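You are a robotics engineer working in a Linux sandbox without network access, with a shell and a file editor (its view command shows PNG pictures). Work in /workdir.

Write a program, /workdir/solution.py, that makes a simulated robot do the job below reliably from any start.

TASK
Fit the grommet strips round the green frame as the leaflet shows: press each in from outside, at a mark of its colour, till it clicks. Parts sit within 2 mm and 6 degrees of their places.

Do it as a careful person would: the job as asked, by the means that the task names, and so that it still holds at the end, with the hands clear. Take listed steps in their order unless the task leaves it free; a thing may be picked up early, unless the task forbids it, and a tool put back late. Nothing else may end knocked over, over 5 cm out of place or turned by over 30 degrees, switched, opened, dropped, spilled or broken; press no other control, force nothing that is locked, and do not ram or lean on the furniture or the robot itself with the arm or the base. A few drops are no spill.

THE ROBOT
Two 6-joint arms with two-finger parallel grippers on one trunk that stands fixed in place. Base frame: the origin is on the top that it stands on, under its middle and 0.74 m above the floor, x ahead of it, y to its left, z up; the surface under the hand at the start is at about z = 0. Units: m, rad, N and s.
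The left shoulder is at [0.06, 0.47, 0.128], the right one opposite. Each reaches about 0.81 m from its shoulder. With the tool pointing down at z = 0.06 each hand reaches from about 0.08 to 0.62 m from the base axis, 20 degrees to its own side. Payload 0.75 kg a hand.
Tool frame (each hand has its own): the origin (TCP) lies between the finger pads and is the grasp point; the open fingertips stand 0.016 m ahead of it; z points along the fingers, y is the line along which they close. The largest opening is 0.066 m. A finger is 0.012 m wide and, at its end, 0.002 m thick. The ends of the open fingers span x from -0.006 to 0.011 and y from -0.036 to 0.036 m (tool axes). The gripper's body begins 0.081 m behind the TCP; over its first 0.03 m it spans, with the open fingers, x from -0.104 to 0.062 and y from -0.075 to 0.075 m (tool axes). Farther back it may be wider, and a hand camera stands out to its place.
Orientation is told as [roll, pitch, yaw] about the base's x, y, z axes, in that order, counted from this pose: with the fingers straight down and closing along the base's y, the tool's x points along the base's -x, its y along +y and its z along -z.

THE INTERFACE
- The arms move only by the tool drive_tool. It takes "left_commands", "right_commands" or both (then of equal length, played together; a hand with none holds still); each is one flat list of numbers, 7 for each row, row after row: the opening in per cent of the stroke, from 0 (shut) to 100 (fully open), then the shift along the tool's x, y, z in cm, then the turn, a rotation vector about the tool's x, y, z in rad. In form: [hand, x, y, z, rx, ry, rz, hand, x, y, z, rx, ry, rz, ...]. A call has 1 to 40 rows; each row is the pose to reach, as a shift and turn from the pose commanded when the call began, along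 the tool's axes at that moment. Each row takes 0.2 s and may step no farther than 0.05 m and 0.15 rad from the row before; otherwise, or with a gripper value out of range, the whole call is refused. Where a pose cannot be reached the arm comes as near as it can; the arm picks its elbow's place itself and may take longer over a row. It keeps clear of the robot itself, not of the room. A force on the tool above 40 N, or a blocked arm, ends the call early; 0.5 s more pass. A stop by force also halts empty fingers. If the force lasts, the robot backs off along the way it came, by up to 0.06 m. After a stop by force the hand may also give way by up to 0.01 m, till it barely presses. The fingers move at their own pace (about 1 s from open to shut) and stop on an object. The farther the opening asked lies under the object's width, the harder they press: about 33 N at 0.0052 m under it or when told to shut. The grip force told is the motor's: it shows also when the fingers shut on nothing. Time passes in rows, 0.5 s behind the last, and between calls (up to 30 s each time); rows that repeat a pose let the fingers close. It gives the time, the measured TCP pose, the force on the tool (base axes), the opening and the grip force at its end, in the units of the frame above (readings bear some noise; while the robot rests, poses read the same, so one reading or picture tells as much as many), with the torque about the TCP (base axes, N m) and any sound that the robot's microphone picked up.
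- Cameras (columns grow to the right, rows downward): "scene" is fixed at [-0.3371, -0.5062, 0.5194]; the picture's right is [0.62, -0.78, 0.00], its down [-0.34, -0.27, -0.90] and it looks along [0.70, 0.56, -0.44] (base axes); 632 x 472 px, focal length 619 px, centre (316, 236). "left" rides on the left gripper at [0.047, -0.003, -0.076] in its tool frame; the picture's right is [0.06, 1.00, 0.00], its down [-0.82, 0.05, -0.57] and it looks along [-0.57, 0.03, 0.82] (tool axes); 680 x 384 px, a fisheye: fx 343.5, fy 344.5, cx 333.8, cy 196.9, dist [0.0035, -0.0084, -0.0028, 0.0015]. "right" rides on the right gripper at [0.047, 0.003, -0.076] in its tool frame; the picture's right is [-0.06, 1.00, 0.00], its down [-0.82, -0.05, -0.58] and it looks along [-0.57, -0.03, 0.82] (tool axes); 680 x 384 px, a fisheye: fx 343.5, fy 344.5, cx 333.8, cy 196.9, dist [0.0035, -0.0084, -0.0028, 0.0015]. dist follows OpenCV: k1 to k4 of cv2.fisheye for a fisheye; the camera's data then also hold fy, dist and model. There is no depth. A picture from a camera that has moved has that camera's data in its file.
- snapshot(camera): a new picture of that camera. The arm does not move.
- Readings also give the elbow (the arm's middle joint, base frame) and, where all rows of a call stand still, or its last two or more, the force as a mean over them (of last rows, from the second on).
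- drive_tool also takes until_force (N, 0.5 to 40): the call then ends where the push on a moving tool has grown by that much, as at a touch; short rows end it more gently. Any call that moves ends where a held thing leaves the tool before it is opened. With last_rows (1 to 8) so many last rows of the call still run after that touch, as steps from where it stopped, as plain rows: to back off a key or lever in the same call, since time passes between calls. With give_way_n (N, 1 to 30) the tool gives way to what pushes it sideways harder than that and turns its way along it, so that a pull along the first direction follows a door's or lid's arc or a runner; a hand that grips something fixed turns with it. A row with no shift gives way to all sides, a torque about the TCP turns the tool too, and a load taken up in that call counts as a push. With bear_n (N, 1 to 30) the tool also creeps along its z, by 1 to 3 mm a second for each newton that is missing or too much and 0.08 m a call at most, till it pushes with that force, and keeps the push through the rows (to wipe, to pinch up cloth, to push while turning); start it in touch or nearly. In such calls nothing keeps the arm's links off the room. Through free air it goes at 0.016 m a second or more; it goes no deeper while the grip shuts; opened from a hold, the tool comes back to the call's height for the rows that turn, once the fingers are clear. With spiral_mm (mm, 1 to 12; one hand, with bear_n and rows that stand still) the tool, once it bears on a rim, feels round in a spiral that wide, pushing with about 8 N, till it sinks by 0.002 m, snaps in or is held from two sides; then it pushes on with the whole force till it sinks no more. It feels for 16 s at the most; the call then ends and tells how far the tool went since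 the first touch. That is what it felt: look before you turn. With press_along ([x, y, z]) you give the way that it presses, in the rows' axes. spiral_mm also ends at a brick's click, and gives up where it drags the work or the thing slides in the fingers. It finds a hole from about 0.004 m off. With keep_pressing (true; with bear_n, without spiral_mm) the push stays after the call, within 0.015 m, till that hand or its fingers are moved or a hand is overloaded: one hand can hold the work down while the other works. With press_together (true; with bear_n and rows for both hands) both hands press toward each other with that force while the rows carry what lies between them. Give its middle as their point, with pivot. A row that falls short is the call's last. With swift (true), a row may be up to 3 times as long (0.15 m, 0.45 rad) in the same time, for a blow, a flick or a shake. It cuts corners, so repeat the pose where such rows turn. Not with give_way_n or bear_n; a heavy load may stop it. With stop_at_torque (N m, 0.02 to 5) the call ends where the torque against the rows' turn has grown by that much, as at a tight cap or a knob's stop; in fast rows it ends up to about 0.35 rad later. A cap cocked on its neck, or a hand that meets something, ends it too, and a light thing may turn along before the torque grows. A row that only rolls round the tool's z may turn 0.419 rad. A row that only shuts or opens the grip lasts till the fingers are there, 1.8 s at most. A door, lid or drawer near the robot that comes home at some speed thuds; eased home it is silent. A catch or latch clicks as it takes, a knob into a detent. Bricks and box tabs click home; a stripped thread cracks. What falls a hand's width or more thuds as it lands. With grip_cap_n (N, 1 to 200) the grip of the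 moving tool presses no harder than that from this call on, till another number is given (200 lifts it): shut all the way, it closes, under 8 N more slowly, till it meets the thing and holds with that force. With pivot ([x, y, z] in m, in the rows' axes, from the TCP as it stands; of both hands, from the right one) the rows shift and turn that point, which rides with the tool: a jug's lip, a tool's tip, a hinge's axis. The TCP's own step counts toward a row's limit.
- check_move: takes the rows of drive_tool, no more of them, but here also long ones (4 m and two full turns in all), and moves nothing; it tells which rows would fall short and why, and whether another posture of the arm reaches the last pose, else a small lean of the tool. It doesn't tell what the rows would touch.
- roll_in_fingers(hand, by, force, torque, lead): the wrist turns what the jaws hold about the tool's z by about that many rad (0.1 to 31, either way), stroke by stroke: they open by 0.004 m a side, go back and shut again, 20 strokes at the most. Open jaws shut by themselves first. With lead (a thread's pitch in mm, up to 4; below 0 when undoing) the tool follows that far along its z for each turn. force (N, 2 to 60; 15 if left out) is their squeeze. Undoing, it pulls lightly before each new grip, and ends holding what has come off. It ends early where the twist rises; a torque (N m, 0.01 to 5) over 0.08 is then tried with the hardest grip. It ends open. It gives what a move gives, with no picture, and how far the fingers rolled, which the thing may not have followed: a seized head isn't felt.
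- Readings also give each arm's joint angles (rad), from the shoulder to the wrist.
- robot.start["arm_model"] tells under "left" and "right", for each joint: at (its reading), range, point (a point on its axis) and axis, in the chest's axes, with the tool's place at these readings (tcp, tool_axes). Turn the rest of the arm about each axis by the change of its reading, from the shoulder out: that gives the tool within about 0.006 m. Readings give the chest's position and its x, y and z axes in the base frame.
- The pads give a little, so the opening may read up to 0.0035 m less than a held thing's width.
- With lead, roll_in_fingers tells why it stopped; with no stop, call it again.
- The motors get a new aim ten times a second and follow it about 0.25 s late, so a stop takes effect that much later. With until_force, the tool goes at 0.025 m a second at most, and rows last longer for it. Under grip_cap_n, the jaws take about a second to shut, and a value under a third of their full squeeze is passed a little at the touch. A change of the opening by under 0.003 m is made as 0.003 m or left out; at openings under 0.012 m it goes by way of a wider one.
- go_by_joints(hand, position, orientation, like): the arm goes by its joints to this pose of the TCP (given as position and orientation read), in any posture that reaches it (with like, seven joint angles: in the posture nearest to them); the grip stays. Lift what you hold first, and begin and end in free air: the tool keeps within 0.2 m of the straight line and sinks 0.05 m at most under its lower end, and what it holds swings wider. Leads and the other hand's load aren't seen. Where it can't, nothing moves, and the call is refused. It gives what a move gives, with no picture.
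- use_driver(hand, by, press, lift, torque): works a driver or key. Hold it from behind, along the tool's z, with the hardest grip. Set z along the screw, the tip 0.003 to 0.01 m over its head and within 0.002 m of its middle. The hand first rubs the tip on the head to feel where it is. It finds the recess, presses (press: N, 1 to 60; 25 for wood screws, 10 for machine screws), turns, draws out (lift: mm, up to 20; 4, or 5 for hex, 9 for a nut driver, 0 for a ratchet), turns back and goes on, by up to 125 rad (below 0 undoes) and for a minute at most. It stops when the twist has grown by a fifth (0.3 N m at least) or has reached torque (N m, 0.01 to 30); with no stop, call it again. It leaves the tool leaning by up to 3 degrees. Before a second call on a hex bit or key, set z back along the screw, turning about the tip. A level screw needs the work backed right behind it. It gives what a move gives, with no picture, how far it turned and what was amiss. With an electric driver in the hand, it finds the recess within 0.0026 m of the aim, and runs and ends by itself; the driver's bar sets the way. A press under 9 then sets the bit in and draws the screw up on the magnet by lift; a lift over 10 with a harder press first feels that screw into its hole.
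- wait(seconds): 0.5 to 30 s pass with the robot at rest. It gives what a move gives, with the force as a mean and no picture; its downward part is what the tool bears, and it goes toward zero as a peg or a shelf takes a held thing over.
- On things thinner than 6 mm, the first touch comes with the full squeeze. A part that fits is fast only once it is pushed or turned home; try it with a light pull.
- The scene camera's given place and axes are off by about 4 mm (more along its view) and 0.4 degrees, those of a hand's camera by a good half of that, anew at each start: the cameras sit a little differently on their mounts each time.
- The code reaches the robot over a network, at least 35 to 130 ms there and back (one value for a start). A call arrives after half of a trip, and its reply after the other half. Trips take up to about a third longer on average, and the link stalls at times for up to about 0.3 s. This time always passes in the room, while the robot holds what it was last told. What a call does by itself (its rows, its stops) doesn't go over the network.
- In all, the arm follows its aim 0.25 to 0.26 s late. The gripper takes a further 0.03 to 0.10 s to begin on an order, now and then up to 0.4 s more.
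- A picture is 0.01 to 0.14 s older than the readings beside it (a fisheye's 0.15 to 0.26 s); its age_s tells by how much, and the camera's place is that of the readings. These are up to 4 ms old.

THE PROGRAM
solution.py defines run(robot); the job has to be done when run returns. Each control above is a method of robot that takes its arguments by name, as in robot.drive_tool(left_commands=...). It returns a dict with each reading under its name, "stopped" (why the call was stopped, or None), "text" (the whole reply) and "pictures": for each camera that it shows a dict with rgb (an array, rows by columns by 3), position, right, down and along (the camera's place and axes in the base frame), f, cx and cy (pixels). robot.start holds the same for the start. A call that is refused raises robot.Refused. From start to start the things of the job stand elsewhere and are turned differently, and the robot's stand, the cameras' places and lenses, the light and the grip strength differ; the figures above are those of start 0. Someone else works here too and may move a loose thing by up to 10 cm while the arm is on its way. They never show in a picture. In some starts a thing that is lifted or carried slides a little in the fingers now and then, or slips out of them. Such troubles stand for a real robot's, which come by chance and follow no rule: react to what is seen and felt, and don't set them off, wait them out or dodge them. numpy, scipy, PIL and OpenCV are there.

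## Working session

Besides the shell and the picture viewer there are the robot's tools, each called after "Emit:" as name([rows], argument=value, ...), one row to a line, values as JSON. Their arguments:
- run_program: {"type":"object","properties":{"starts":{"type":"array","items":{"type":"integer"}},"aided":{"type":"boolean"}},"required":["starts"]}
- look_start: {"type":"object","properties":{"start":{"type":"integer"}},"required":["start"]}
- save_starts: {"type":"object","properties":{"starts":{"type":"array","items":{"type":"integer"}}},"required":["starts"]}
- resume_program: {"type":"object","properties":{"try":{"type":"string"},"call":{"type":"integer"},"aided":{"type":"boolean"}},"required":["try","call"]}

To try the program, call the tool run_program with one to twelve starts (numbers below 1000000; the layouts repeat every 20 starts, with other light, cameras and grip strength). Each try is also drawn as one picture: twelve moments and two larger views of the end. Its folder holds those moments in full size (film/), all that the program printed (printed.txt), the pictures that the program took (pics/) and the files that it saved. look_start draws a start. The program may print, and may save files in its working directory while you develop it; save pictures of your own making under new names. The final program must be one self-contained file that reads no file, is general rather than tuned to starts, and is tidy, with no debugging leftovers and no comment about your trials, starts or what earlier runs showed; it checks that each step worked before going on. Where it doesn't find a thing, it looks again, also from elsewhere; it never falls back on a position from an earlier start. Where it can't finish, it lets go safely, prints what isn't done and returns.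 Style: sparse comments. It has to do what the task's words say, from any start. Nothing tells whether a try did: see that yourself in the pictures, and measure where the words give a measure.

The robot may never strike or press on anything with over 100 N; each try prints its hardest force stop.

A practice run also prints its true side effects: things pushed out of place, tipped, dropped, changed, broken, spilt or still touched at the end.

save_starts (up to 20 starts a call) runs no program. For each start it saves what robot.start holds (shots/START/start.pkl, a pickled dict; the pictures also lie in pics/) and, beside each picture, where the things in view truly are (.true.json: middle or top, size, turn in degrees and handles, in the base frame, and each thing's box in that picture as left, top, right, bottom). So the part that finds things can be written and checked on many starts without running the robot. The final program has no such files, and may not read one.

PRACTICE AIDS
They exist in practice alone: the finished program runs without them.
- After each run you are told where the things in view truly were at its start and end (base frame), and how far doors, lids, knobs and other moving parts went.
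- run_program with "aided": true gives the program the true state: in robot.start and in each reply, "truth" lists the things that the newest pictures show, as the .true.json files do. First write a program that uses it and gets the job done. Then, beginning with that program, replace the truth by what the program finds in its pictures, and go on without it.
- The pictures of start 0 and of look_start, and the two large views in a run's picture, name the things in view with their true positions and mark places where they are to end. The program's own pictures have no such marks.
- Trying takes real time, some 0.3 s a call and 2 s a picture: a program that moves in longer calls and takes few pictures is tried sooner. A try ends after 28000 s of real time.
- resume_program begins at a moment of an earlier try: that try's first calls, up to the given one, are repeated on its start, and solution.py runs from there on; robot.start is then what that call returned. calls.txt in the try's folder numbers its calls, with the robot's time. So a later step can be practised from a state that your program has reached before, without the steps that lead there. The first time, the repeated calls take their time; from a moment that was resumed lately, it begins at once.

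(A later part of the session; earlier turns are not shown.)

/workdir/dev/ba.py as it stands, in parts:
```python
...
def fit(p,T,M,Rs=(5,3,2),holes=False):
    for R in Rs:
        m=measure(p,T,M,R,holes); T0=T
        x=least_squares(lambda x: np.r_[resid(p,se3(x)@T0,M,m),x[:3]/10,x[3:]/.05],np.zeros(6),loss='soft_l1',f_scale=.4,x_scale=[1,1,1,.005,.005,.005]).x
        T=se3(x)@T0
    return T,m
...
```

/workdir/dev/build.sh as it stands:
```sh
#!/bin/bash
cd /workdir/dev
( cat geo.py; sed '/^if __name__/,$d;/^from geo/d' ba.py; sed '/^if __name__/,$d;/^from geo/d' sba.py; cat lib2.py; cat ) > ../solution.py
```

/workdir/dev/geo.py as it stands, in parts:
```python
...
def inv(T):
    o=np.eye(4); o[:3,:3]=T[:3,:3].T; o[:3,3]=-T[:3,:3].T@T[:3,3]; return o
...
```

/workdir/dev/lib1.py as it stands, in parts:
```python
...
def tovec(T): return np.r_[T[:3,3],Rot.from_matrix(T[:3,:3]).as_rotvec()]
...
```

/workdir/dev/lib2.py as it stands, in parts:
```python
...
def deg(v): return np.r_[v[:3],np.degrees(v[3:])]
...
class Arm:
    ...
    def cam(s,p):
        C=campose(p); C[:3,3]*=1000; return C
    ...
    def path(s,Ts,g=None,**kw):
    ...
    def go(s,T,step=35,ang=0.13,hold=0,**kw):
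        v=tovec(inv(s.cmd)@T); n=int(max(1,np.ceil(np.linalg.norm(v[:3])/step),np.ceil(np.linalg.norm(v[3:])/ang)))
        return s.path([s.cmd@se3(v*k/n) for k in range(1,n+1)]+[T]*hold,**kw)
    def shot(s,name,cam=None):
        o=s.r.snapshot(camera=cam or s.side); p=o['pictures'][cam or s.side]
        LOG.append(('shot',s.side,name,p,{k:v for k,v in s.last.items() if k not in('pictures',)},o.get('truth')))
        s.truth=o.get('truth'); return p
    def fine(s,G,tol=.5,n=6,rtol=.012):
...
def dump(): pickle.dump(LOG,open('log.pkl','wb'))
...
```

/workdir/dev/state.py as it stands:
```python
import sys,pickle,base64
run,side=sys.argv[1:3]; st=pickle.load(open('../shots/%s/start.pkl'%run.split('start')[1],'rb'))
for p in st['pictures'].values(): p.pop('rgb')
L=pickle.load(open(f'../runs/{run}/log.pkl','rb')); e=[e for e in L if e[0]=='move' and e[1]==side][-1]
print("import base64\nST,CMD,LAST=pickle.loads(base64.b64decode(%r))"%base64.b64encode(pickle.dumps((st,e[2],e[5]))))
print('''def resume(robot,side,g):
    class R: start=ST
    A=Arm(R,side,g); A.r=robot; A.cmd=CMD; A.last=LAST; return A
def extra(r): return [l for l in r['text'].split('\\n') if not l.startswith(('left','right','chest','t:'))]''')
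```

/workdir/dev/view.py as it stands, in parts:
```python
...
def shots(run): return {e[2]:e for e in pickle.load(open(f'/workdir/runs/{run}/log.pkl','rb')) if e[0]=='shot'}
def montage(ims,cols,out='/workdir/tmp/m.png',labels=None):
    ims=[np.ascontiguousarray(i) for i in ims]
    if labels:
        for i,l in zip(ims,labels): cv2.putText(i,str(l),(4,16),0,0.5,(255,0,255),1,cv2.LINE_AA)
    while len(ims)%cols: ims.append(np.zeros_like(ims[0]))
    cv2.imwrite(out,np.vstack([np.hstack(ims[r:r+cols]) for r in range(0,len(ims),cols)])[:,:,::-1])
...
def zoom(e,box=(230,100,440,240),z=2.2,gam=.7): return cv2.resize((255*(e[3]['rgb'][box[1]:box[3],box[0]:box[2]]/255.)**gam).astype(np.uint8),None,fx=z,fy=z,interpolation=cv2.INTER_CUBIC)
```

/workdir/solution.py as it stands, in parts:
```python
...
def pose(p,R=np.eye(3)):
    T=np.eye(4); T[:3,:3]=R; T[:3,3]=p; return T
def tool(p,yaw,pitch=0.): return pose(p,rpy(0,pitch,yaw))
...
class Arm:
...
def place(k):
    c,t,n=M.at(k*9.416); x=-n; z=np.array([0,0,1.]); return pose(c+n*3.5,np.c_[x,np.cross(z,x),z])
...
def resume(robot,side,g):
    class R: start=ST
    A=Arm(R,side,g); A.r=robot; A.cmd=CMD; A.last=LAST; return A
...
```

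```bash
cd /workdir/dev; cat > t11.py <<'EOF'
exec(open('../solution.py').read().split('import base64')[0])
import json
seen={}
for s in range(20):
    th=json.load(open(f'../shots/{s}/pics/000_scene.true.json'))['things']; j=[t for t in th if 'jig' in t['name']]; b=[t for t in th if 'board' in t['name']]; lf=[t for t in th if 'leaflet' in t['name']]
    st=pickle.load(open(f'../shots/{s}/start.pkl','rb'))
    print(s,[(t['centre'],t['yaw']) for t in j+b+lf],np.round(st['chest position'],3),np.round(st['left_position'],2),np.round(st['right_position'],2))
    if j: seen[(tuple(j[0]['centre']),j[0]['yaw'])]=st
for (c,yaw),st in seen.items():
    class R: start=st
    a=np.radians(yaw+90); F=pose([c[0]*1000,c[1]*1000,85],Rot.from_rotvec([0,0,a]).as_matrix())@pose([0,-210.5,0]); print(c,yaw)
    for side in ('left','right'):
        A=Arm(R,side); sh=A.pt[1]; o=''
        for k in (23,29,35,-35,-29,-23,12.5,17.5,-12.5,-17.5,4,8,-4,-8):
            W=[(F@place(k)@tool([x,0,-2],0,0)@pose([0,0,-215.]))[:3,3]-sh for x in (-28,0)]; d=max(np.linalg.norm(w) for w in W)
            x=(F@place(k))[:3,0]; ang=np.degrees(np.arctan2(np.cross(W[1],x)[2],W[1][:2]@x[:2]))
            o+='%5s:%3d/%4d'%(k,d,ang) if d<660 else ''
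        print('  ',side,o)
print(np.linalg.norm(A.pt[2]-A.pt[1]),np.linalg.norm(A.pt[4]-A.pt[2]))
EOF
python3 t11.py
```

```text
0 [([0.34, 0.309, 0.049], -90.0), ([0.34, -0.216, 0.006], -87.0)] [-0.   -0.    0.13] [0.35 0.06 0.24] [ 0.4  -0.31  0.24]
1 [([0.34, 0.309, 0.049], -90.0), ([0.325, -0.22, 0.006], -90.0)] [-0.    0.    0.13] [0.34 0.08 0.24] [ 0.31 -0.16  0.29]
2 [([0.34, 0.309, 0.049], -90.0), ([0.325, -0.22, 0.006], -90.0)] [-0.   -0.    0.13] [0.35 0.06 0.24] [ 0.31 -0.17  0.24]
3 [([0.29, 0.309, 0.049], -90.0), ([0.288, -0.212, 0.006], -83.0)] [-0.    0.    0.13] [0.29 0.04 0.27] [ 0.3  -0.18  0.24]
4 [([0.34, 0.259, 0.049], -90.0), ([0.325, -0.27, 0.006], -90.0)] [ 0.   -0.    0.13] [0.29 0.03 0.24] [ 0.4  -0.33  0.24]
5 [([0.34, 0.259, 0.049], -90.0), ([0.325, -0.27, 0.006], -90.0)] [0.   0.   0.13] [0.28 0.05 0.28] [ 0.4  -0.4   0.24]
6 [([0.36, 0.246, 0.049], -95.0), ([0.321, -0.27, 0.006], -89.0)] [-0.    0.    0.13] [0.4  0.47 0.28] [ 0.33 -0.3   0.28]
7 [([0.275, 0.276, 0.049], -97.0), ([0.556, 0.069, 0.133], -91.0)] [ 0.   -0.    0.13] [0.35 0.05 0.24] [ 0.29 -0.2   0.27]
8 [([0.34, 0.309, 0.049], -90.0), ([0.325, -0.22, 0.006], -90.0)] [-0.   -0.    0.13] [0.35 0.06 0.24] [ 0.31 -0.17  0.28]
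9 [([0.34, 0.309, 0.049], -90.0), ([0.325, -0.22, 0.006], -90.0)] [0.   0.   0.13] [0.34 0.11 0.24] [ 0.36 -0.27  0.24]
10 [([0.29, 0.309, 0.049], -90.0), ([0.275, -0.214, 0.006], -86.0)] [ 0.   -0.    0.13] [0.34 0.08 0.24] [ 0.35 -0.23  0.24]
11 [([0.34, 0.259, 0.049], -90.0), ([0.326, -0.273, 0.006], -92.0)] [0.   0.   0.13] [0.35 0.06 0.24] [ 0.34 -0.31  0.24]
12 [([0.29, 0.309, 0.049], -90.0), ([0.554, 0.02, 0.133], -89.0)] [ 0.   -0.    0.13] [0.35 0.06 0.24] [ 0.3  -0.19  0.26]
13 [([0.34, 0.259, 0.049], -90.0), ([0.325, -0.27, 0.006], -90.0)] [-0.   -0.    0.13] [0.29 0.02 0.24] [ 0.36 -0.34  0.31]
14 [([0.34, 0.309, 0.049], -90.0), ([0.325, -0.22, 0.006], -90.0)] [ 0.   -0.    0.13] [0.34 0.09 0.24] [ 0.28 -0.21  0.29]
15 [([0.34, 0.259, 0.049], -90.0), ([0.607, -0.019, 0.133], -90.0)] [ 0.   -0.    0.13] [0.35 0.05 0.24] [ 0.3  -0.3   0.32]
16 [([0.34, 0.309, 0.049], -90.0), ([0.325, -0.22, 0.006], -90.0)] [-0.   -0.    0.13] [0.29 0.04 0.28] [ 0.31 -0.17  0.24]
17 [([0.34, 0.309, 0.049], -90.0), ([0.325, -0.22, 0.006], -90.0)] [-0.    0.    0.13] [0.35 0.05 0.24] [ 0.31 -0.17  0.24]
18 [([0.34, 0.259, 0.049], -90.0), ([0.325, -0.27, 0.006], -90.0)] [-0.   -0.    0.13] [0.35 0.07 0.24] [ 0.4  -0.36  0.24]
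19 [([0.29, 0.259, 0.049], -90.0), ([0.275, -0.27, 0.006], -90.0)] [ 0.   -0.    0.13] [0.29 0.04 0.24] [ 0.39 -0.38  0.24]
(0.34, 0.309, 0.049) -90.0
   left    23:609/-147   29:634/-169   35:630/ 162  -35:597/ 138  -29:540/ 108  -23:477/  80 12.5:528/-115 17.5:572/-132-12.5:398/  34-17.5:431/  59    4:441/ -71    8:480/ -94   -4:390/ -23   -8:385/   5
   right    29:621/  85   35:570/  49  -35:541/  14  -29:547/ -25  -23:583/ -57-17.5:631/ -78
(0.29, 0.309, 0.049) -90.0
   left    23:577/-143   29:605/-165   35:606/ 167  -35:578/ 142  -29:525/ 113  -23:461/  86 12.5:491/-111 17.5:537/-128-12.5:378/  42-17.5:413/  66    4:407/ -66    8:443/ -90   -4:361/ -16   -8:360/  12
   right    23:658/ 108   29:594/  81   35:545/  44  -35:520/   9  -29:530/ -30  -23:570/ -62-17.5:619/ -82
(0.34, 0.259, 0.049) -90.0
   left    23:644/-143  -35:641/ 140  -29:584/ 110  -23:520/  82 12.5:558/-111 17.5:604/-128-12.5:438/  38-17.5:473/  62    4:472/ -66    8:508/ -90   -4:424/ -18   -8:422/  10
   right    23:650/ 114   29:584/  88   35:532/  52  -35:501/  17  -29:503/ -23  -23:539/ -56-12.5:635/ -97-17.5:585/ -76
(0.36, 0.246, 0.049) -95.0
   left   -35:645/ 136  -29:585/ 105  -23:523/  78 12.5:578/-115 17.5:623/-132-12.5:445/  32-17.5:477/  57    4:490/ -71    8:529/ -94   -4:438/ -23   -8:432/   4
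   right    23:631/ 110   29:566/  83   35:516/  47  -35:489/  12  -29:497/ -28  -23:535/ -61-12.5:635/-101-17.5:583/ -81
(0.275, 0.276, 0.049) -97.0
   left    23:585/-143   29:613/-165   35:614/ 166  -35:585/ 142  -29:531/ 112  -23:467/  86 12.5:500/-111 17.5:545/-128-12.5:385/  41-17.5:420/  65    4:414/ -66    8:451/ -90   -4:368/ -17   -8:367/  12
   right    23:595/  99   29:535/  71   35:492/  33  -35:477/  -2  -29:498/ -42  -23:545/ -74 17.5:651/ 116-12.5:651/-112-17.5:597/ -93
(0.29, 0.259, 0.049) -90.0
   left    23:613/-139   29:645/-162   35:649/ 169  -35:623/ 144  -29:571/ 115  -23:505/  88 12.5:523/-107 17.5:571/-125-12.5:420/  44-17.5:457/  68    4:440/ -61    8:474/ -85   -4:398/ -11   -8:399/  16
   right    23:619/ 110   29:554/  83   35:505/  47  -35:478/  11  -29:486/ -28  -23:524/ -61-12.5:624/-101-17.5:572/ -81
305.9129614776072 300.05987735783674
```

```bash
cd /workdir/dev; cat > pinch_t.py <<'EOF'
def run(robot):
  try:
    A=resume(robot,'right',100); n=4
    F=pose([344.22,97.3,83.55],Rot.from_rotvec(np.radians([-1.21,.5,-1.03])).as_matrix()); P=place(35)
    def look(nm,up=True):
        nonlocal F
        p=A.shot(nm); C=A.cam(p); T=inv(C)@F
        if up: T,m=fit(p,T,M,(3,2),holes=False); F=C@T
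        return deg(tovec(inv(T@P)@inv(A.X)@pose([5.3,.77,15.2])@inv(tool([0,0,0],-np.pi/2))))
    G=lambda z: F@P@tool([.5,0,z],-np.pi/2)@pose([-5.3,-.77,-15.2])
    A.go(G(18),hold=2,g=45); look('a'); A.fine(G(8),tol=.8); look('b')
    for z in ZS:
        A.fine(G(z),tol=.5,n=8); print(z,look('c%s'%z))
        r=A.path([A.cmd]*7,g=0); print('   ',r['right_gripper_width'],r['right_finger_force'],look('g%s'%z,False),extra(r)); A.path([A.cmd]*3,g=45)
        if 'heard' in r: break
    look('end')
  finally: dump()
EOF
(python3 state.py 021_start0 right; echo "ZS=(-4,-2,-.5,1,2)"; cat pinch_t.py) | ./build.sh
```

```text
(no output)
```

Emit:
resume_program(try="021_start0", call=88)

```text
start 0: the program ran to its end; ended at 111 s after 21 calls; force stops 0; side effects: none; picture: runs/024_start0/film.png
truly, at the start (base frame, m): frame jig middle [0.34, 0.309, 0.049], turned -90.0 degrees; short grommet strip middle [0.278, -0.312, 0.013], turned -87.0 degrees; short grommet strip middle [0.275, -0.25, 0.013], turned -87.0 degrees; medium grommet strip middle [0.336, -0.309, 0.013], turned -87.0 degrees; medium grommet strip middle [0.333, -0.247, 0.013], turned -87.0 degrees; long grommet strip middle [0.393, -0.295, 0.013], turned -87.0 degrees; long grommet strip middle [0.388, -0.213, 0.013], turned -87.0 degrees; long grommet strip middle [0.384, -0.131, 0.013], turned -87.0 degrees; long grommet strip middle [0.438, -0.292, 0.013], turned -87.0 degrees; long grommet strip middle [0.433, -0.21, 0.013], turned -87.0 degrees; long grommet strip middle [0.428, -0.129, 0.013], turned -87.0 degrees; medium grommet strip middle [0.329, -0.185, 0.013], turned -87.0 degrees; medium grommet strip middle [0.326, -0.123, 0.013], turned -87.0 degrees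; short grommet strip middle [0.271, -0.188, 0.013], turned -87.0 degrees; short grommet strip middle [0.268, -0.127, 0.013], turned -87.0 degrees; grommet strip board middle [0.34, -0.216, 0.006], turned -87.0 degrees
truly, at the end (base frame, m): frame jig middle [0.34, 0.309, 0.049], turned -90.0 degrees; short grommet strip middle [0.278, -0.312, 0.013], turned -87.0 degrees; short grommet strip middle [0.275, -0.25, 0.013], turned -87.0 degrees; medium grommet strip middle [0.336, -0.309, 0.013], turned -87.0 degrees; medium grommet strip middle [0.333, -0.247, 0.013], turned -87.0 degrees; long grommet strip middle [0.393, -0.295, 0.013], turned -87.0 degrees; long grommet strip middle [0.388, -0.213, 0.013], turned -87.0 degrees; long grommet strip middle [0.371, -0.018, 0.085], turned 15.0 degrees; long grommet strip middle [0.438, -0.292, 0.013], turned -87.0 degrees; long grommet strip middle [0.433, -0.21, 0.013], turned -87.0 degrees; long grommet strip middle [0.428, -0.129, 0.013], turned -87.0 degrees; medium grommet strip middle [0.329, -0.185, 0.013], turned -87.0 degrees; medium grommet strip middle [0.326, -0.123, 0.013], turned -87.0 degrees; short grommet strip middle [0.271, -0.188, 0.013], turned -87.0 degrees; short grommet strip middle [0.268, -0.127, 0.013], turned -87.0 degrees; grommet strip board middle [0.34, -0.216, 0.006], turned -87.0 degrees
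  fine 5 [-0.46  0.34 -0.07  0.12  0.62 -0.13]
  fine 8 [ 0.75  1.22  1.28  0.34 -0.4   0.05]
-4 [-0.75  1.68 -4.9   0.7   0.3  -0.07]
    0.0124 33.4 [ 2.25  3.69 -3.49  0.73  0.04  0.04] ['heard: snap', 'stops so far: 1, the hardest at 40 N']
```

```bash
cd /workdir/dev; (python3 state.py 021_start0 right; echo "ZS=(-.7,-2,.5,1.5,2.5)"; cat pinch_t.py) | ./build.sh
```

```text
(no output)
```

Emit:
resume_program(try="021_start0", call=88)

```text
start 0: the program ran to its end; ended at 108 s after 18 calls; force stops 0; side effects: none; picture: runs/025_start0/film.png
truly, at the start (base frame, m): frame jig middle [0.34, 0.309, 0.049], turned -90.0 degrees; short grommet strip middle [0.278, -0.312, 0.013], turned -87.0 degrees; short grommet strip middle [0.275, -0.25, 0.013], turned -87.0 degrees; medium grommet strip middle [0.336, -0.309, 0.013], turned -87.0 degrees; medium grommet strip middle [0.333, -0.247, 0.013], turned -87.0 degrees; long grommet strip middle [0.393, -0.295, 0.013], turned -87.0 degrees; long grommet strip middle [0.388, -0.213, 0.013], turned -87.0 degrees; long grommet strip middle [0.384, -0.131, 0.013], turned -87.0 degrees; long grommet strip middle [0.438, -0.292, 0.013], turned -87.0 degrees; long grommet strip middle [0.433, -0.21, 0.013], turned -87.0 degrees; long grommet strip middle [0.428, -0.129, 0.013], turned -87.0 degrees; medium grommet strip middle [0.329, -0.185, 0.013], turned -87.0 degrees; medium grommet strip middle [0.326, -0.123, 0.013], turned -87.0 degrees; short grommet strip middle [0.271, -0.188, 0.013], turned -87.0 degrees; short grommet strip middle [0.268, -0.127, 0.013], turned -87.0 degrees; grommet strip board middle [0.34, -0.216, 0.006], turned -87.0 degrees
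truly, at the end (base frame, m): frame jig middle [0.34, 0.309, 0.049], turned -90.0 degrees; short grommet strip middle [0.278, -0.312, 0.013], turned -87.0 degrees; short grommet strip middle [0.275, -0.25, 0.013], turned -87.0 degrees; medium grommet strip middle [0.336, -0.309, 0.013], turned -87.0 degrees; medium grommet strip middle [0.333, -0.247, 0.013], turned -87.0 degrees; long grommet strip middle [0.393, -0.295, 0.013], turned -87.0 degrees; long grommet strip middle [0.388, -0.213, 0.013], turned -87.0 degrees; long grommet strip middle [0.371, -0.018, 0.085], turned 15.0 degrees; long grommet strip middle [0.438, -0.292, 0.013], turned -87.0 degrees; long grommet strip middle [0.433, -0.21, 0.013], turned -87.0 degrees; long grommet strip middle [0.428, -0.129, 0.013], turned -87.0 degrees; medium grommet strip middle [0.329, -0.185, 0.013], turned -87.0 degrees; medium grommet strip middle [0.326, -0.123, 0.013], turned -87.0 degrees; short grommet strip middle [0.271, -0.188, 0.013], turned -87.0 degrees; short grommet strip middle [0.268, -0.127, 0.013], turned -87.0 degrees; grommet strip board middle [0.34, -0.216, 0.006], turned -87.0 degrees
  fine 2 [0.63 0.2  0.68 0.11 0.17 0.02]
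  fine 8 [-0.53 -1.28 -0.67 -0.58  0.05  0.28]
-0.7 [ 1.72 -1.43 -0.23 -0.86 -0.12 -0.17]
    0.0126 33.6 [ 2.25 -1.09 -0.13 -0.98 -0.14  0.05] ['heard: snap', 'stops so far: 1, the hardest at 40 N']
```

```bash
cd /workdir/dev; python3 -c "
from view import *
S=shots('025_start0'); ks=list(S)[2:]; S2=shots('024_start0'); k2=list(S2)[2:]
montage([zoom(S[k],box=(290,80,390,200),z=4.5) for k in ks[-3:]]+[zoom(S2[k],box=(290,80,390,200),z=4.5) for k in k2],3,labels=ks[-3:]+k2)
"
```

```text
(no output)
```

View /workdir/tmp/m.png

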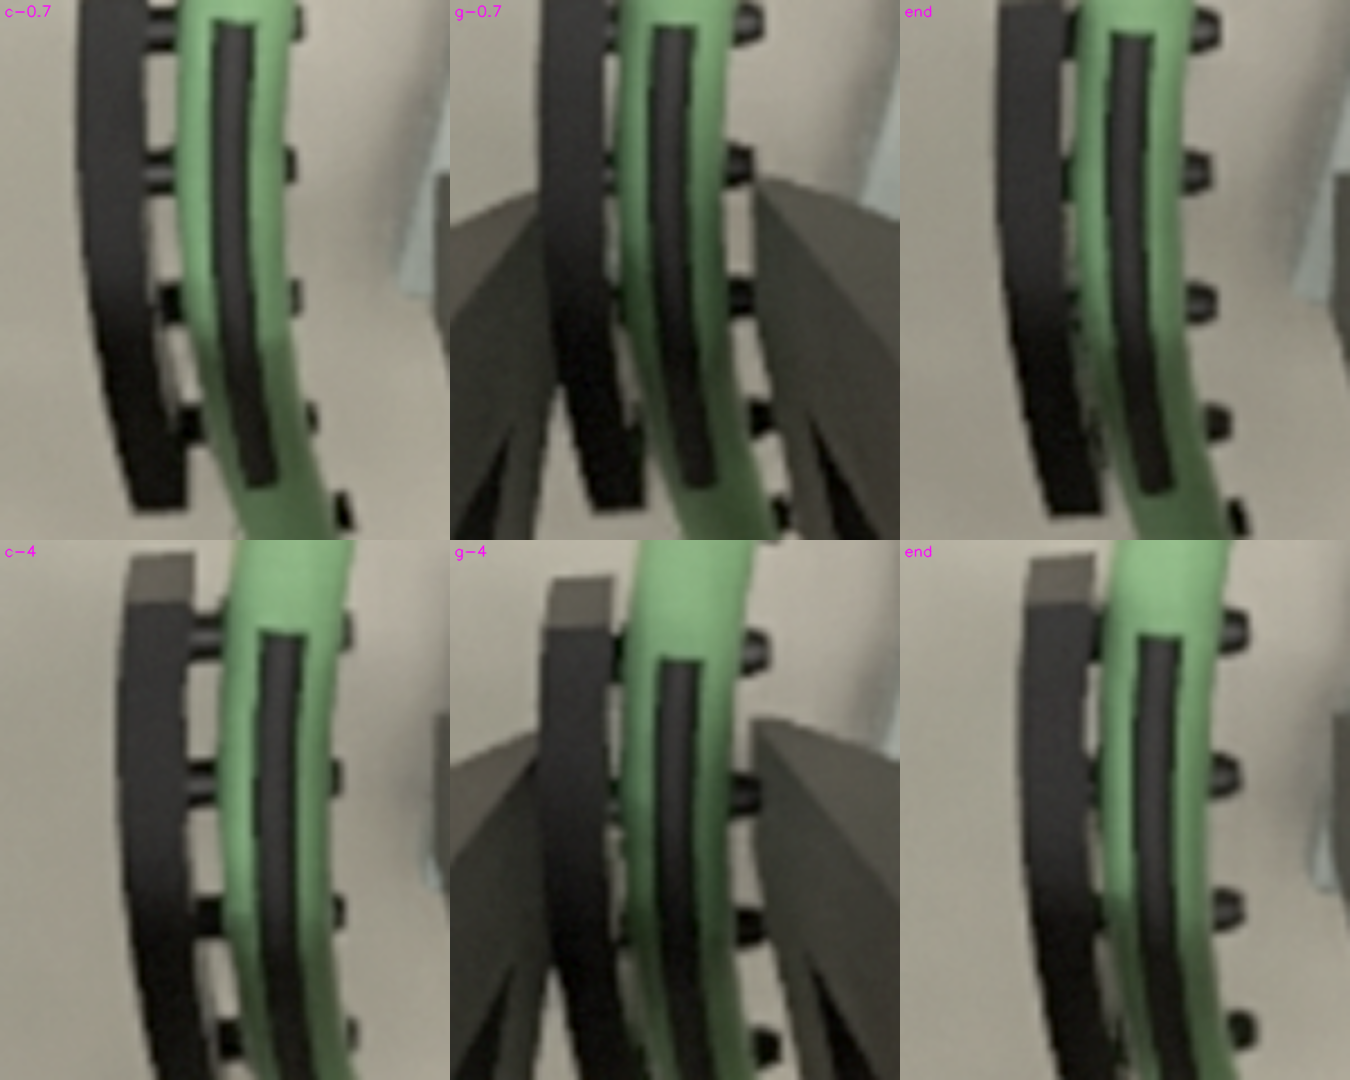

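```bash
cd /workdir; ls; ls dev runs; cat dev/build.sh; cat dev/geo.py dev/ba.py
```

```text
dev
pics
runs
shots
solution.py
start0
tmp
dev:
ba.py
ba2.py
build.sh
geo.py
kin.py
lib0.py
lib1.py
lib2.py
pinch_t.py
pre012.py
sba.py
state.py
t1.py
t10.py
t11.py
t2.py
t3.py
t4.py
t5.py
t6.py
t7.py
t8.py
t9.py
view.py

runs:
002_start1
003_start0
004_start0
005_start0
006_start0
007_start0
007_start5
008_start0
008_start5
009_start0
010_start0
011_start0
012_start0
013_start0
014_start0
015_start0
016_start0
017_start0
018_start0
019_start0
020_start0
021_start0
022_start0
023_start0
024_start0
025_start0
#!/bin/bash
cd /workdir/dev
( cat geo.py; sed '/^if __name__/,$d;/^from geo/d' ba.py; sed '/^if __name__/,$d;/^from geo/d' sba.py; cat lib2.py; cat ) > ../solution.py
import numpy as np, cv2
from scipy.spatial.transform import Rotation as Rot
def campose(p):
    R=np.array([p['right'],p['down'],p['along']]).T
    u,_,v=np.linalg.svd(R); T=np.eye(4); T[:3,:3]=u@v; T[:3,3]=p['position']; return T
def inv(T):
    o=np.eye(4); o[:3,:3]=T[:3,:3].T; o[:3,3]=-T[:3,:3].T@T[:3,3]; return o
def se3(x):
    T=np.eye(4); T[:3,:3]=Rot.from_rotvec(x[3:6]).as_matrix(); T[:3,3]=x[:3]; return T
def tovec(T): return np.r_[T[:3,3],Rot.from_matrix(T[:3,:3]).as_rotvec()]
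def ap(T,P): return P@T[:3,:3].T+T[:3,3]
def proj(p,P):
    r=np.hypot(P[...,0],P[...,1])+1e-12; th=np.arctan2(r,P[...,2]); k=p['dist']; t2=th*th
    d=th*(1+t2*(k[0]+t2*(k[1]+t2*(k[2]+t2*k[3]))))/r
    return np.stack([p['f']*d*P[...,0]+p['cx'],p['fy']*d*P[...,1]+p['cy']],-1)
def rays(p,uv):
    x=(uv[...,0]-p['cx'])/p['f']; y=(uv[...,1]-p['cy'])/p['fy']; d=np.hypot(x,y)+1e-12; th=d.copy(); k=p['dist']
    for i in range(6):
        t2=th*th; th=d/(1+t2*(k[0]+t2*(k[1]+t2*(k[2]+t2*k[3]))))
    s=np.sin(th)/d
    return np.stack([x*s,y*s,np.cos(th)],-1)
def samp(img,uv):
    sh=uv.shape[:-1]; m=uv.reshape(-1,2).astype(np.float32); n=len(m); pad=(-n)%256
    m=np.vstack([m,np.zeros((pad,2),np.float32)]).reshape(-1,256,2)
    o=cv2.remap(img,m,None,cv2.INTER_CUBIC,borderMode=cv2.BORDER_REPLICATE)
    return o.reshape((-1,)+img.shape[2:])[:n].reshape(sh+img.shape[2:])
from geo import *; from view import *
from scipy.optimize import least_squares
from scipy import ndimage as ndi
# params (mm)
names=['c0','c2','c3','c4','c5','c6','c7','c8','ar','az','m0','m1','m2','m3','m4','m5','m6','hl2','hl3','hl4','zm','wm','h0','pitch','hin','hout','gin','gout','hz','ex']
p0=dict(c0=114.5,c2=9.5,c3=0,c4=0,c5=0,c6=0,c7=0,c8=0,ar=3.5,az=5.5,hl2=6.3,hl3=11,hl4=15.8,zm=5.5,wm=1.3,h0=13,pitch=9.45,hin=3.5,hout=3.5,gin=5,gout=4,hz=0,ex=2)
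first=[2,6,10,15,20,26,32]; npeg=[2,2,3,3,4,4,4]
for i in range(7): p0['m%d'%i]=p0['h0']+p0['pitch']*(first[i]+(npeg[i]-1)/2)
P0=np.array([p0[n] for n in names],float)
class Model:
    def __init__(s,P):
        s.q=q=dict(zip(names,P))
        ph=np.linspace(-np.pi,np.pi,2001)
        r=q['c0']+sum(q['c%d'%k]*np.cos(k*ph) for k in range(2,9))
        xy=np.c_[r*np.sin(ph),r*np.cos(ph)]
        d=np.r_[0,np.cumsum(np.linalg.norm(np.diff(xy,axis=0),axis=1))]; s.S=d-d[1000]; s.xy=xy
        t=np.gradient(xy,axis=0); s.t=t/np.linalg.norm(t,axis=1)[:,None]; s.half=s.S[-1]
    def at(s,a):
        a=(np.asarray(a)+s.half)%(2*s.half)-s.half
        c=np.stack([np.interp(a,s.S,s.xy[:,0]),np.interp(a,s.S,s.xy[:,1]),0*a],-1)
        t=np.stack([np.interp(a,s.S,s.t[:,0]),np.interp(a,s.S,s.t[:,1]),0*a],-1)
        n=np.stack([-t[...,1],t[...,0],0*a],-1)
        return c,t,n
    def sil(s,a,side,eye):
        c,t,n=s.at(a); v=c-eye; vn=(v*n).sum(-1); vz=v[...,2]
        mn,mz=-vz*side,vn*side; ar,az=s.q['ar'],s.q['az']; e=s.q['ex']; qq=e/(e-1)
        A,B=np.abs(ar*mn),np.abs(az*mz); k=(A**qq+B**qq)**(1/qq)
        return c+n*(ar*np.sign(mn)*(A/k)**(qq-1))[...,None]+np.array([0,0,1.])*(az*np.sign(mz)*(B/k)**(qq-1))[...,None]
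    def feat(s,F,eye):
        # F: kind, a, b, c
        q=s.q; out=np.zeros((len(F),3)); k=F[:,0]; Z=np.array([0,0,1.])
        m=k==0; out[m]=s.sil(F[m,1],F[m,2],eye)
        M=np.array([q['m%d'%i] for i in range(7)]); HL=np.array([q['hl%d'%n] for n in npeg])
        m=(k==1)|(k==2); i=np.abs(F[m,1]).astype(int)-1
        a=np.sign(F[m,1])*M[i]+F[m,2]*HL[i]; c,t,n=s.at(a); out[m]=c+Z*q['zm']+n*(F[m,3]*q['wm'])[:,None]
        m=k==3; j=np.abs(F[m,1]).astype(int)-1; c,t,n=s.at(np.sign(F[m,1])*(q['h0']+q['pitch']*j))
        g=F[m,3]>0; off=np.where(F[m,2]>0,np.where(g,q['gout'],q['hout']),-np.where(g,q['gin'],q['hin']))
        out[m]=c+n*off[:,None]+Z*q['hz']
        return out
isg=np.ones(37,bool)
for f,n in zip(first,npeg): isg[f:f+n]=False
def green(img):
    f=img.astype(np.float32); return (f[...,1]-np.maximum(f[...,0],f[...,2]))/(f.sum(-1)/3+20)
def coarse(p,T,M):
    g=green(p['rgb'])>0.12
    g=ndi.binary_closing(g,iterations=2)
    D=(ndi.distance_transform_edt(~g)-ndi.distance_transform_edt(g)).astype(np.float32); D=cv2.GaussianBlur(D,(0,0),1.5)
    dark=cv2.dilate(cv2.morphologyEx((p['rgb'].max(-1)<70).astype(np.uint8),cv2.MORPH_OPEN,np.ones((9,9))),np.ones((9,9)))
    a=np.arange(-M.half,M.half,3); c=M.at(a)[0]
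    for sc in (15,6,3):
        uv=proj(p,ap(T,c)); ok=(uv[:,0]>3)&(uv[:,0]<676)&(uv[:,1]>3)&(uv[:,1]<380)&(ap(T,c)[:,2]>0); ok[ok]=dark[uv[ok,1].astype(int),uv[ok,0].astype(int)]==0
        def res(x):
            Pc=ap(se3(x)@T,c[ok]); u=proj(p,Pc); rad=4.3*343/np.linalg.norm(Pc,axis=1)
            return np.r_[np.maximum(ndi.map_coordinates(D,[u[:,1],u[:,0]],order=1,mode='nearest')+rad*.8,0),x[:3]/3,x[3:]/0.02]
        T=se3(least_squares(res,np.zeros(6),loss='cauchy',f_scale=sc,x_scale=[1,1,1,.005,.005,.005],diff_step=None).x)@T
    return T
def inside(uv,m=5): return (uv[...,0]>m)&(uv[...,0]<679-m)&(uv[...,1]>m)&(uv[...,1]<383-m)
def edge(img,uv,nr,R,mode):
    # nr points from green to other
    ts=np.arange(-R-3,R+3.01,0.5); tg=np.c_[-nr[:,1],nr[:,0]]
    pr=sum(samp(img,uv[:,None]+ts[None,:,None]*nr[:,None]+k*tg[:,None]) for k in ((-.8,0,.8) if mode!='end' else (-.4,0,.4)))/3
    ch=(pr[...,1]-np.maximum(pr[...,0],pr[...,2]))
    d=ch[:,:-6]-ch[:,6:]; i=d[:,3:-3].argmax(1)+6; ar=np.arange(len(uv))
    out=np.full(len(uv),np.nan); 
    for j in ar:
        s=pr[j,i[j]-6:i[j]+7]; f=s[:2].mean(0); b=s[-2:].mean(0)
        gf=(f[1]-max(f[0],f[2]))/(f.mean()+20); gb=(b[1]-max(b[0],b[2]))/(b.mean()+20)
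        if gf<0.1 or gf-gb<0.1: continue
        if b.max()<75:
            if mode=='sil': continue
            w=b-f
        else: w=b-f*(b@f)/(f@f)
        y=(s-f)@w/((b-f)@w)
        out[j]=ts[i[j]]+2-np.trapezoid(np.clip(y[2:-2],-.2,1.2),dx=.5)
    return out
def measure(p,T,M,R=3,holes=True):
    img=p['rgb'].astype(np.float32); eye=inv(T)[:3,3]; q=M.q
    Ms=np.array([q['m%d'%i] for i in range(7)]); HL=np.array([q['hl%d'%n] for n in npeg])
    Fs=[];UV=[];N=[]
    pr=lambda P: proj(p,ap(T,P))
    a=np.arange(-M.half+1,M.half,2.); a=a[np.abs(a)>14]
    for side in (1,-1):
        P=M.sil(a,side,eye); uv=pr(P); c,t,n=M.at(a); tg=pr(P+t*.5)-uv; tg/=np.linalg.norm(tg,axis=1)[:,None]
        nr=np.c_[-tg[:,1],tg[:,0]]; nr*=np.sign(((uv-pr(c))*nr).sum(1))[:,None]
        ok=inside(uv)&(ap(T,P)[:,2]>0)
        inm=(np.abs(np.abs(a)[:,None]-Ms)<HL+2).any(1); dm=((uv-pr(c+[0,0,q['zm']]))*nr).sum(1); sc=343/np.linalg.norm(P-eye,axis=1)
        ok&=~(inm&(dm<3+1.3*sc))
        hs=np.abs((np.abs(a)-q['h0'])/q['pitch']-np.round((np.abs(a)-q['h0'])/q['pitch']))*q['pitch']<3
        dh=np.minimum(((uv-pr(c+n*4))*nr).sum(1),((uv-pr(c-n*5))*nr).sum(1))
        ok&=~(hs&(dh<2.5+1.3*sc))
        if ok.sum()==0: continue
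        o=edge(img,uv[ok],nr[ok],R,'sil'); g=np.isfinite(o)
        Fs.append(np.c_[np.zeros(g.sum()),a[ok][g],np.full(g.sum(),side),np.zeros(g.sum())]); UV.append((uv[ok]+nr[ok]*o[:,None])[g]); N.append(nr[ok][g])
    F=np.array([[1,sg*(i+1),e,0] for sg in(1,-1) for i in range(7) for e in (1,-1)],float)
    P=M.feat(F,eye); uv=pr(P); F2=F.copy(); F2[:,2]*=1.05; nr=uv-pr(M.feat(F2,eye)); nr/=np.linalg.norm(nr,axis=1)[:,None]
    ok=inside(uv)&(ap(T,P)[:,2]>0)&(np.linalg.norm(P-eye,axis=1)<230)
    if ok.any():
        o=edge(img,uv[ok],nr[ok],R*2,'end'); g=np.isfinite(o)
        Fs.append(F[ok][g]); UV.append((uv[ok]+nr[ok]*o[:,None])[g]); N.append(nr[ok][g])
    if holes:
        F=np.array([[2,sg*(i+1),e,sd] for sg in(1,-1) for i in range(7) for e in (.6,0,-.6) for sd in (1,-1)],float)
        P=M.feat(F,eye); uv=pr(P); F2=F.copy(); F2[:,2]+=.05; tg=uv-pr(M.feat(F2,eye)); tg/=np.linalg.norm(tg,axis=1)[:,None]
        F2=F.copy(); F2[:,3]=0; nr=np.c_[-tg[:,1],tg[:,0]]; nr*=np.sign(((pr(M.feat(F2,eye))-uv)*nr).sum(1))[:,None]
        v=P-eye; ok=inside(uv)&(ap(T,P)[:,2]>0)&(np.linalg.norm(v,axis=1)<170)&(-v[:,2]/np.linalg.norm(v,axis=1)>.8)
        if ok.any():
            o=edge(img,uv[ok],nr[ok],1,'m'); g=np.isfinite(o)
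            Fs.append(F[ok][g]); UV.append((uv[ok]+nr[ok]*o[:,None])[g]); N.append(nr[ok][g])
        F=np.array([[3,sg*(j+1),sd,isg[j]] for sg in(1,-1) for j in range(37) for sd in (1,-1)],float)
        P=M.feat(F,eye); uv=pr(P); n=M.at(np.sign(F[:,1])*(q['h0']+q['pitch']*(np.abs(F[:,1])-1)))[2]*F[:,2:3]
        v=eye-P; dist=np.linalg.norm(v,axis=1); ok=inside(uv,9)&((v*n).sum(1)/dist>.48)&(dist<190)
        G=img[...,1]
        for f,u,d in zip(F[ok],uv[ok],dist[ok]):
            r=1.7*343/d+1; yy,xx=np.mgrid[-9:10,-9:10]; u=u.copy(); good=True
            for it in range(4):
                pa=samp(G,np.stack([xx,yy],-1)+u); rr=np.hypot(xx,yy*1.15)
                bg=np.median(pa[(rr>r)&(rr<r+1.5)]); lo=pa[rr<r].min()
                if lo>.55*bg or bg<70: good=False;break
                w=np.clip((.8*bg-pa)/(.8*bg-lo),0,.7)*(rr<r+.5); u+=[(w*xx).sum()/w.sum(),(w*yy).sum()/w.sum()]
            if good: Fs.append(np.array([f,f])); UV.append(np.array([u,u])); N.append(np.eye(2))
    return np.vstack(Fs),np.vstack(UV),np.vstack(N)
W=np.array([1,1.5,1,1.5])
def resid(p,T,M,m):
    F,UV,N=m; return ((proj(p,ap(T,M.feat(F,inv(T)[:3,3])))-UV)*N).sum(1)*W[F[:,0].astype(int)]
def fit(p,T,M,Rs=(5,3,2),holes=False):
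    for R in Rs:
        m=measure(p,T,M,R,holes); T0=T
        x=least_squares(lambda x: np.r_[resid(p,se3(x)@T0,M,m),x[:3]/10,x[3:]/.05],np.zeros(6),loss='soft_l1',f_scale=.4,x_scale=[1,1,1,.005,.005,.005]).x
        T=se3(x)@T0
    return T,m
def slide(p,T,M):
    a=np.arange(-M.half,M.half,1.); c,t,n=M.at(a); q=M.q
    Pc=ap(T,c+[0,0,q['zm']-.7]); uv=proj(p,Pc); g=samp(green(p['rgb']),uv); gc=samp(cv2.dilate(green(p['rgb']),np.ones((7,7))),proj(p,ap(T,c)))
    ok=inside(uv)&(gc>.12)&(Pc[:,2]>0); obs=(g<.05)*1.
    Ms=np.array([q['m%d'%i] for i in range(7)]); HL=np.array([q['hl%d'%n] for n in npeg])
    sh=np.arange(-20,21); sc=[(((np.abs(np.abs(a-d)[:,None]-Ms)<HL).any(1)-.5)*(obs-.5))[ok].sum() for d in sh]; d=sh[np.argmax(sc)]
    A=M.at(a[ok])[0]; B=M.at(a[ok]+d)[0]; u=proj(p,ap(T,B))
    x=least_squares(lambda x:(proj(p,ap(se3(x)@T,A))-u).ravel(),np.zeros(6),x_scale=[1,1,1,.005,.005,.005]).x
    return se3(x)@T
def readT(p):
    C=campose(p); C[:3,3]*=1000; Fr=np.eye(4); Fr[:3,3]=[340,103,88]; return inv(C)@Fr
def draw(p,T,M,m,z=2):
    im=cv2.resize(p['rgb'],None,fx=z,fy=z,interpolation=cv2.INTER_CUBIC); F,UV,N=m
    u=proj(p,ap(T,M.feat(F,inv(T)[:3,3])))
    for a,b in zip(u,UV):
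        cv2.circle(im,tuple(((b+.5)*z*16-8).astype(int)),16,(0,0,255),-1,cv2.LINE_AA,4); cv2.circle(im,tuple(((a+.5)*z*16-8).astype(int)),16,(255,0,0),-1,cv2.LINE_AA,4)
    return im
if __name__=='__main__':
    M=Model(P0); D={}
    for run in ('004_start0','005_start0'):
        for k,e in shots(run).items():
            if k[0] in 'LRt':
                p=e[3]; T=coarse(p,readT(p),M)
                try:
                    T,m=fit(p,T,M,(5,3)); T=slide(p,T,M); T,m=fit(p,T,M)
                except Exception as ex: print(k,ex); continue
                r=resid(p,T,M,m); d=tovec(inv(readT(p))@T); C=tovec(readT(p)@inv(T))
                print(run[:3],k,len(r),(m[0][:,0]==1).sum(),np.round(np.median(np.abs(r)),2),np.round(C[:3],1),np.round(np.degrees(C[3:]),1))
                D[run[:3]+k]=[p,T,e]
    pickle.dump(D,open('../tmp/D.pkl','wb'))
```

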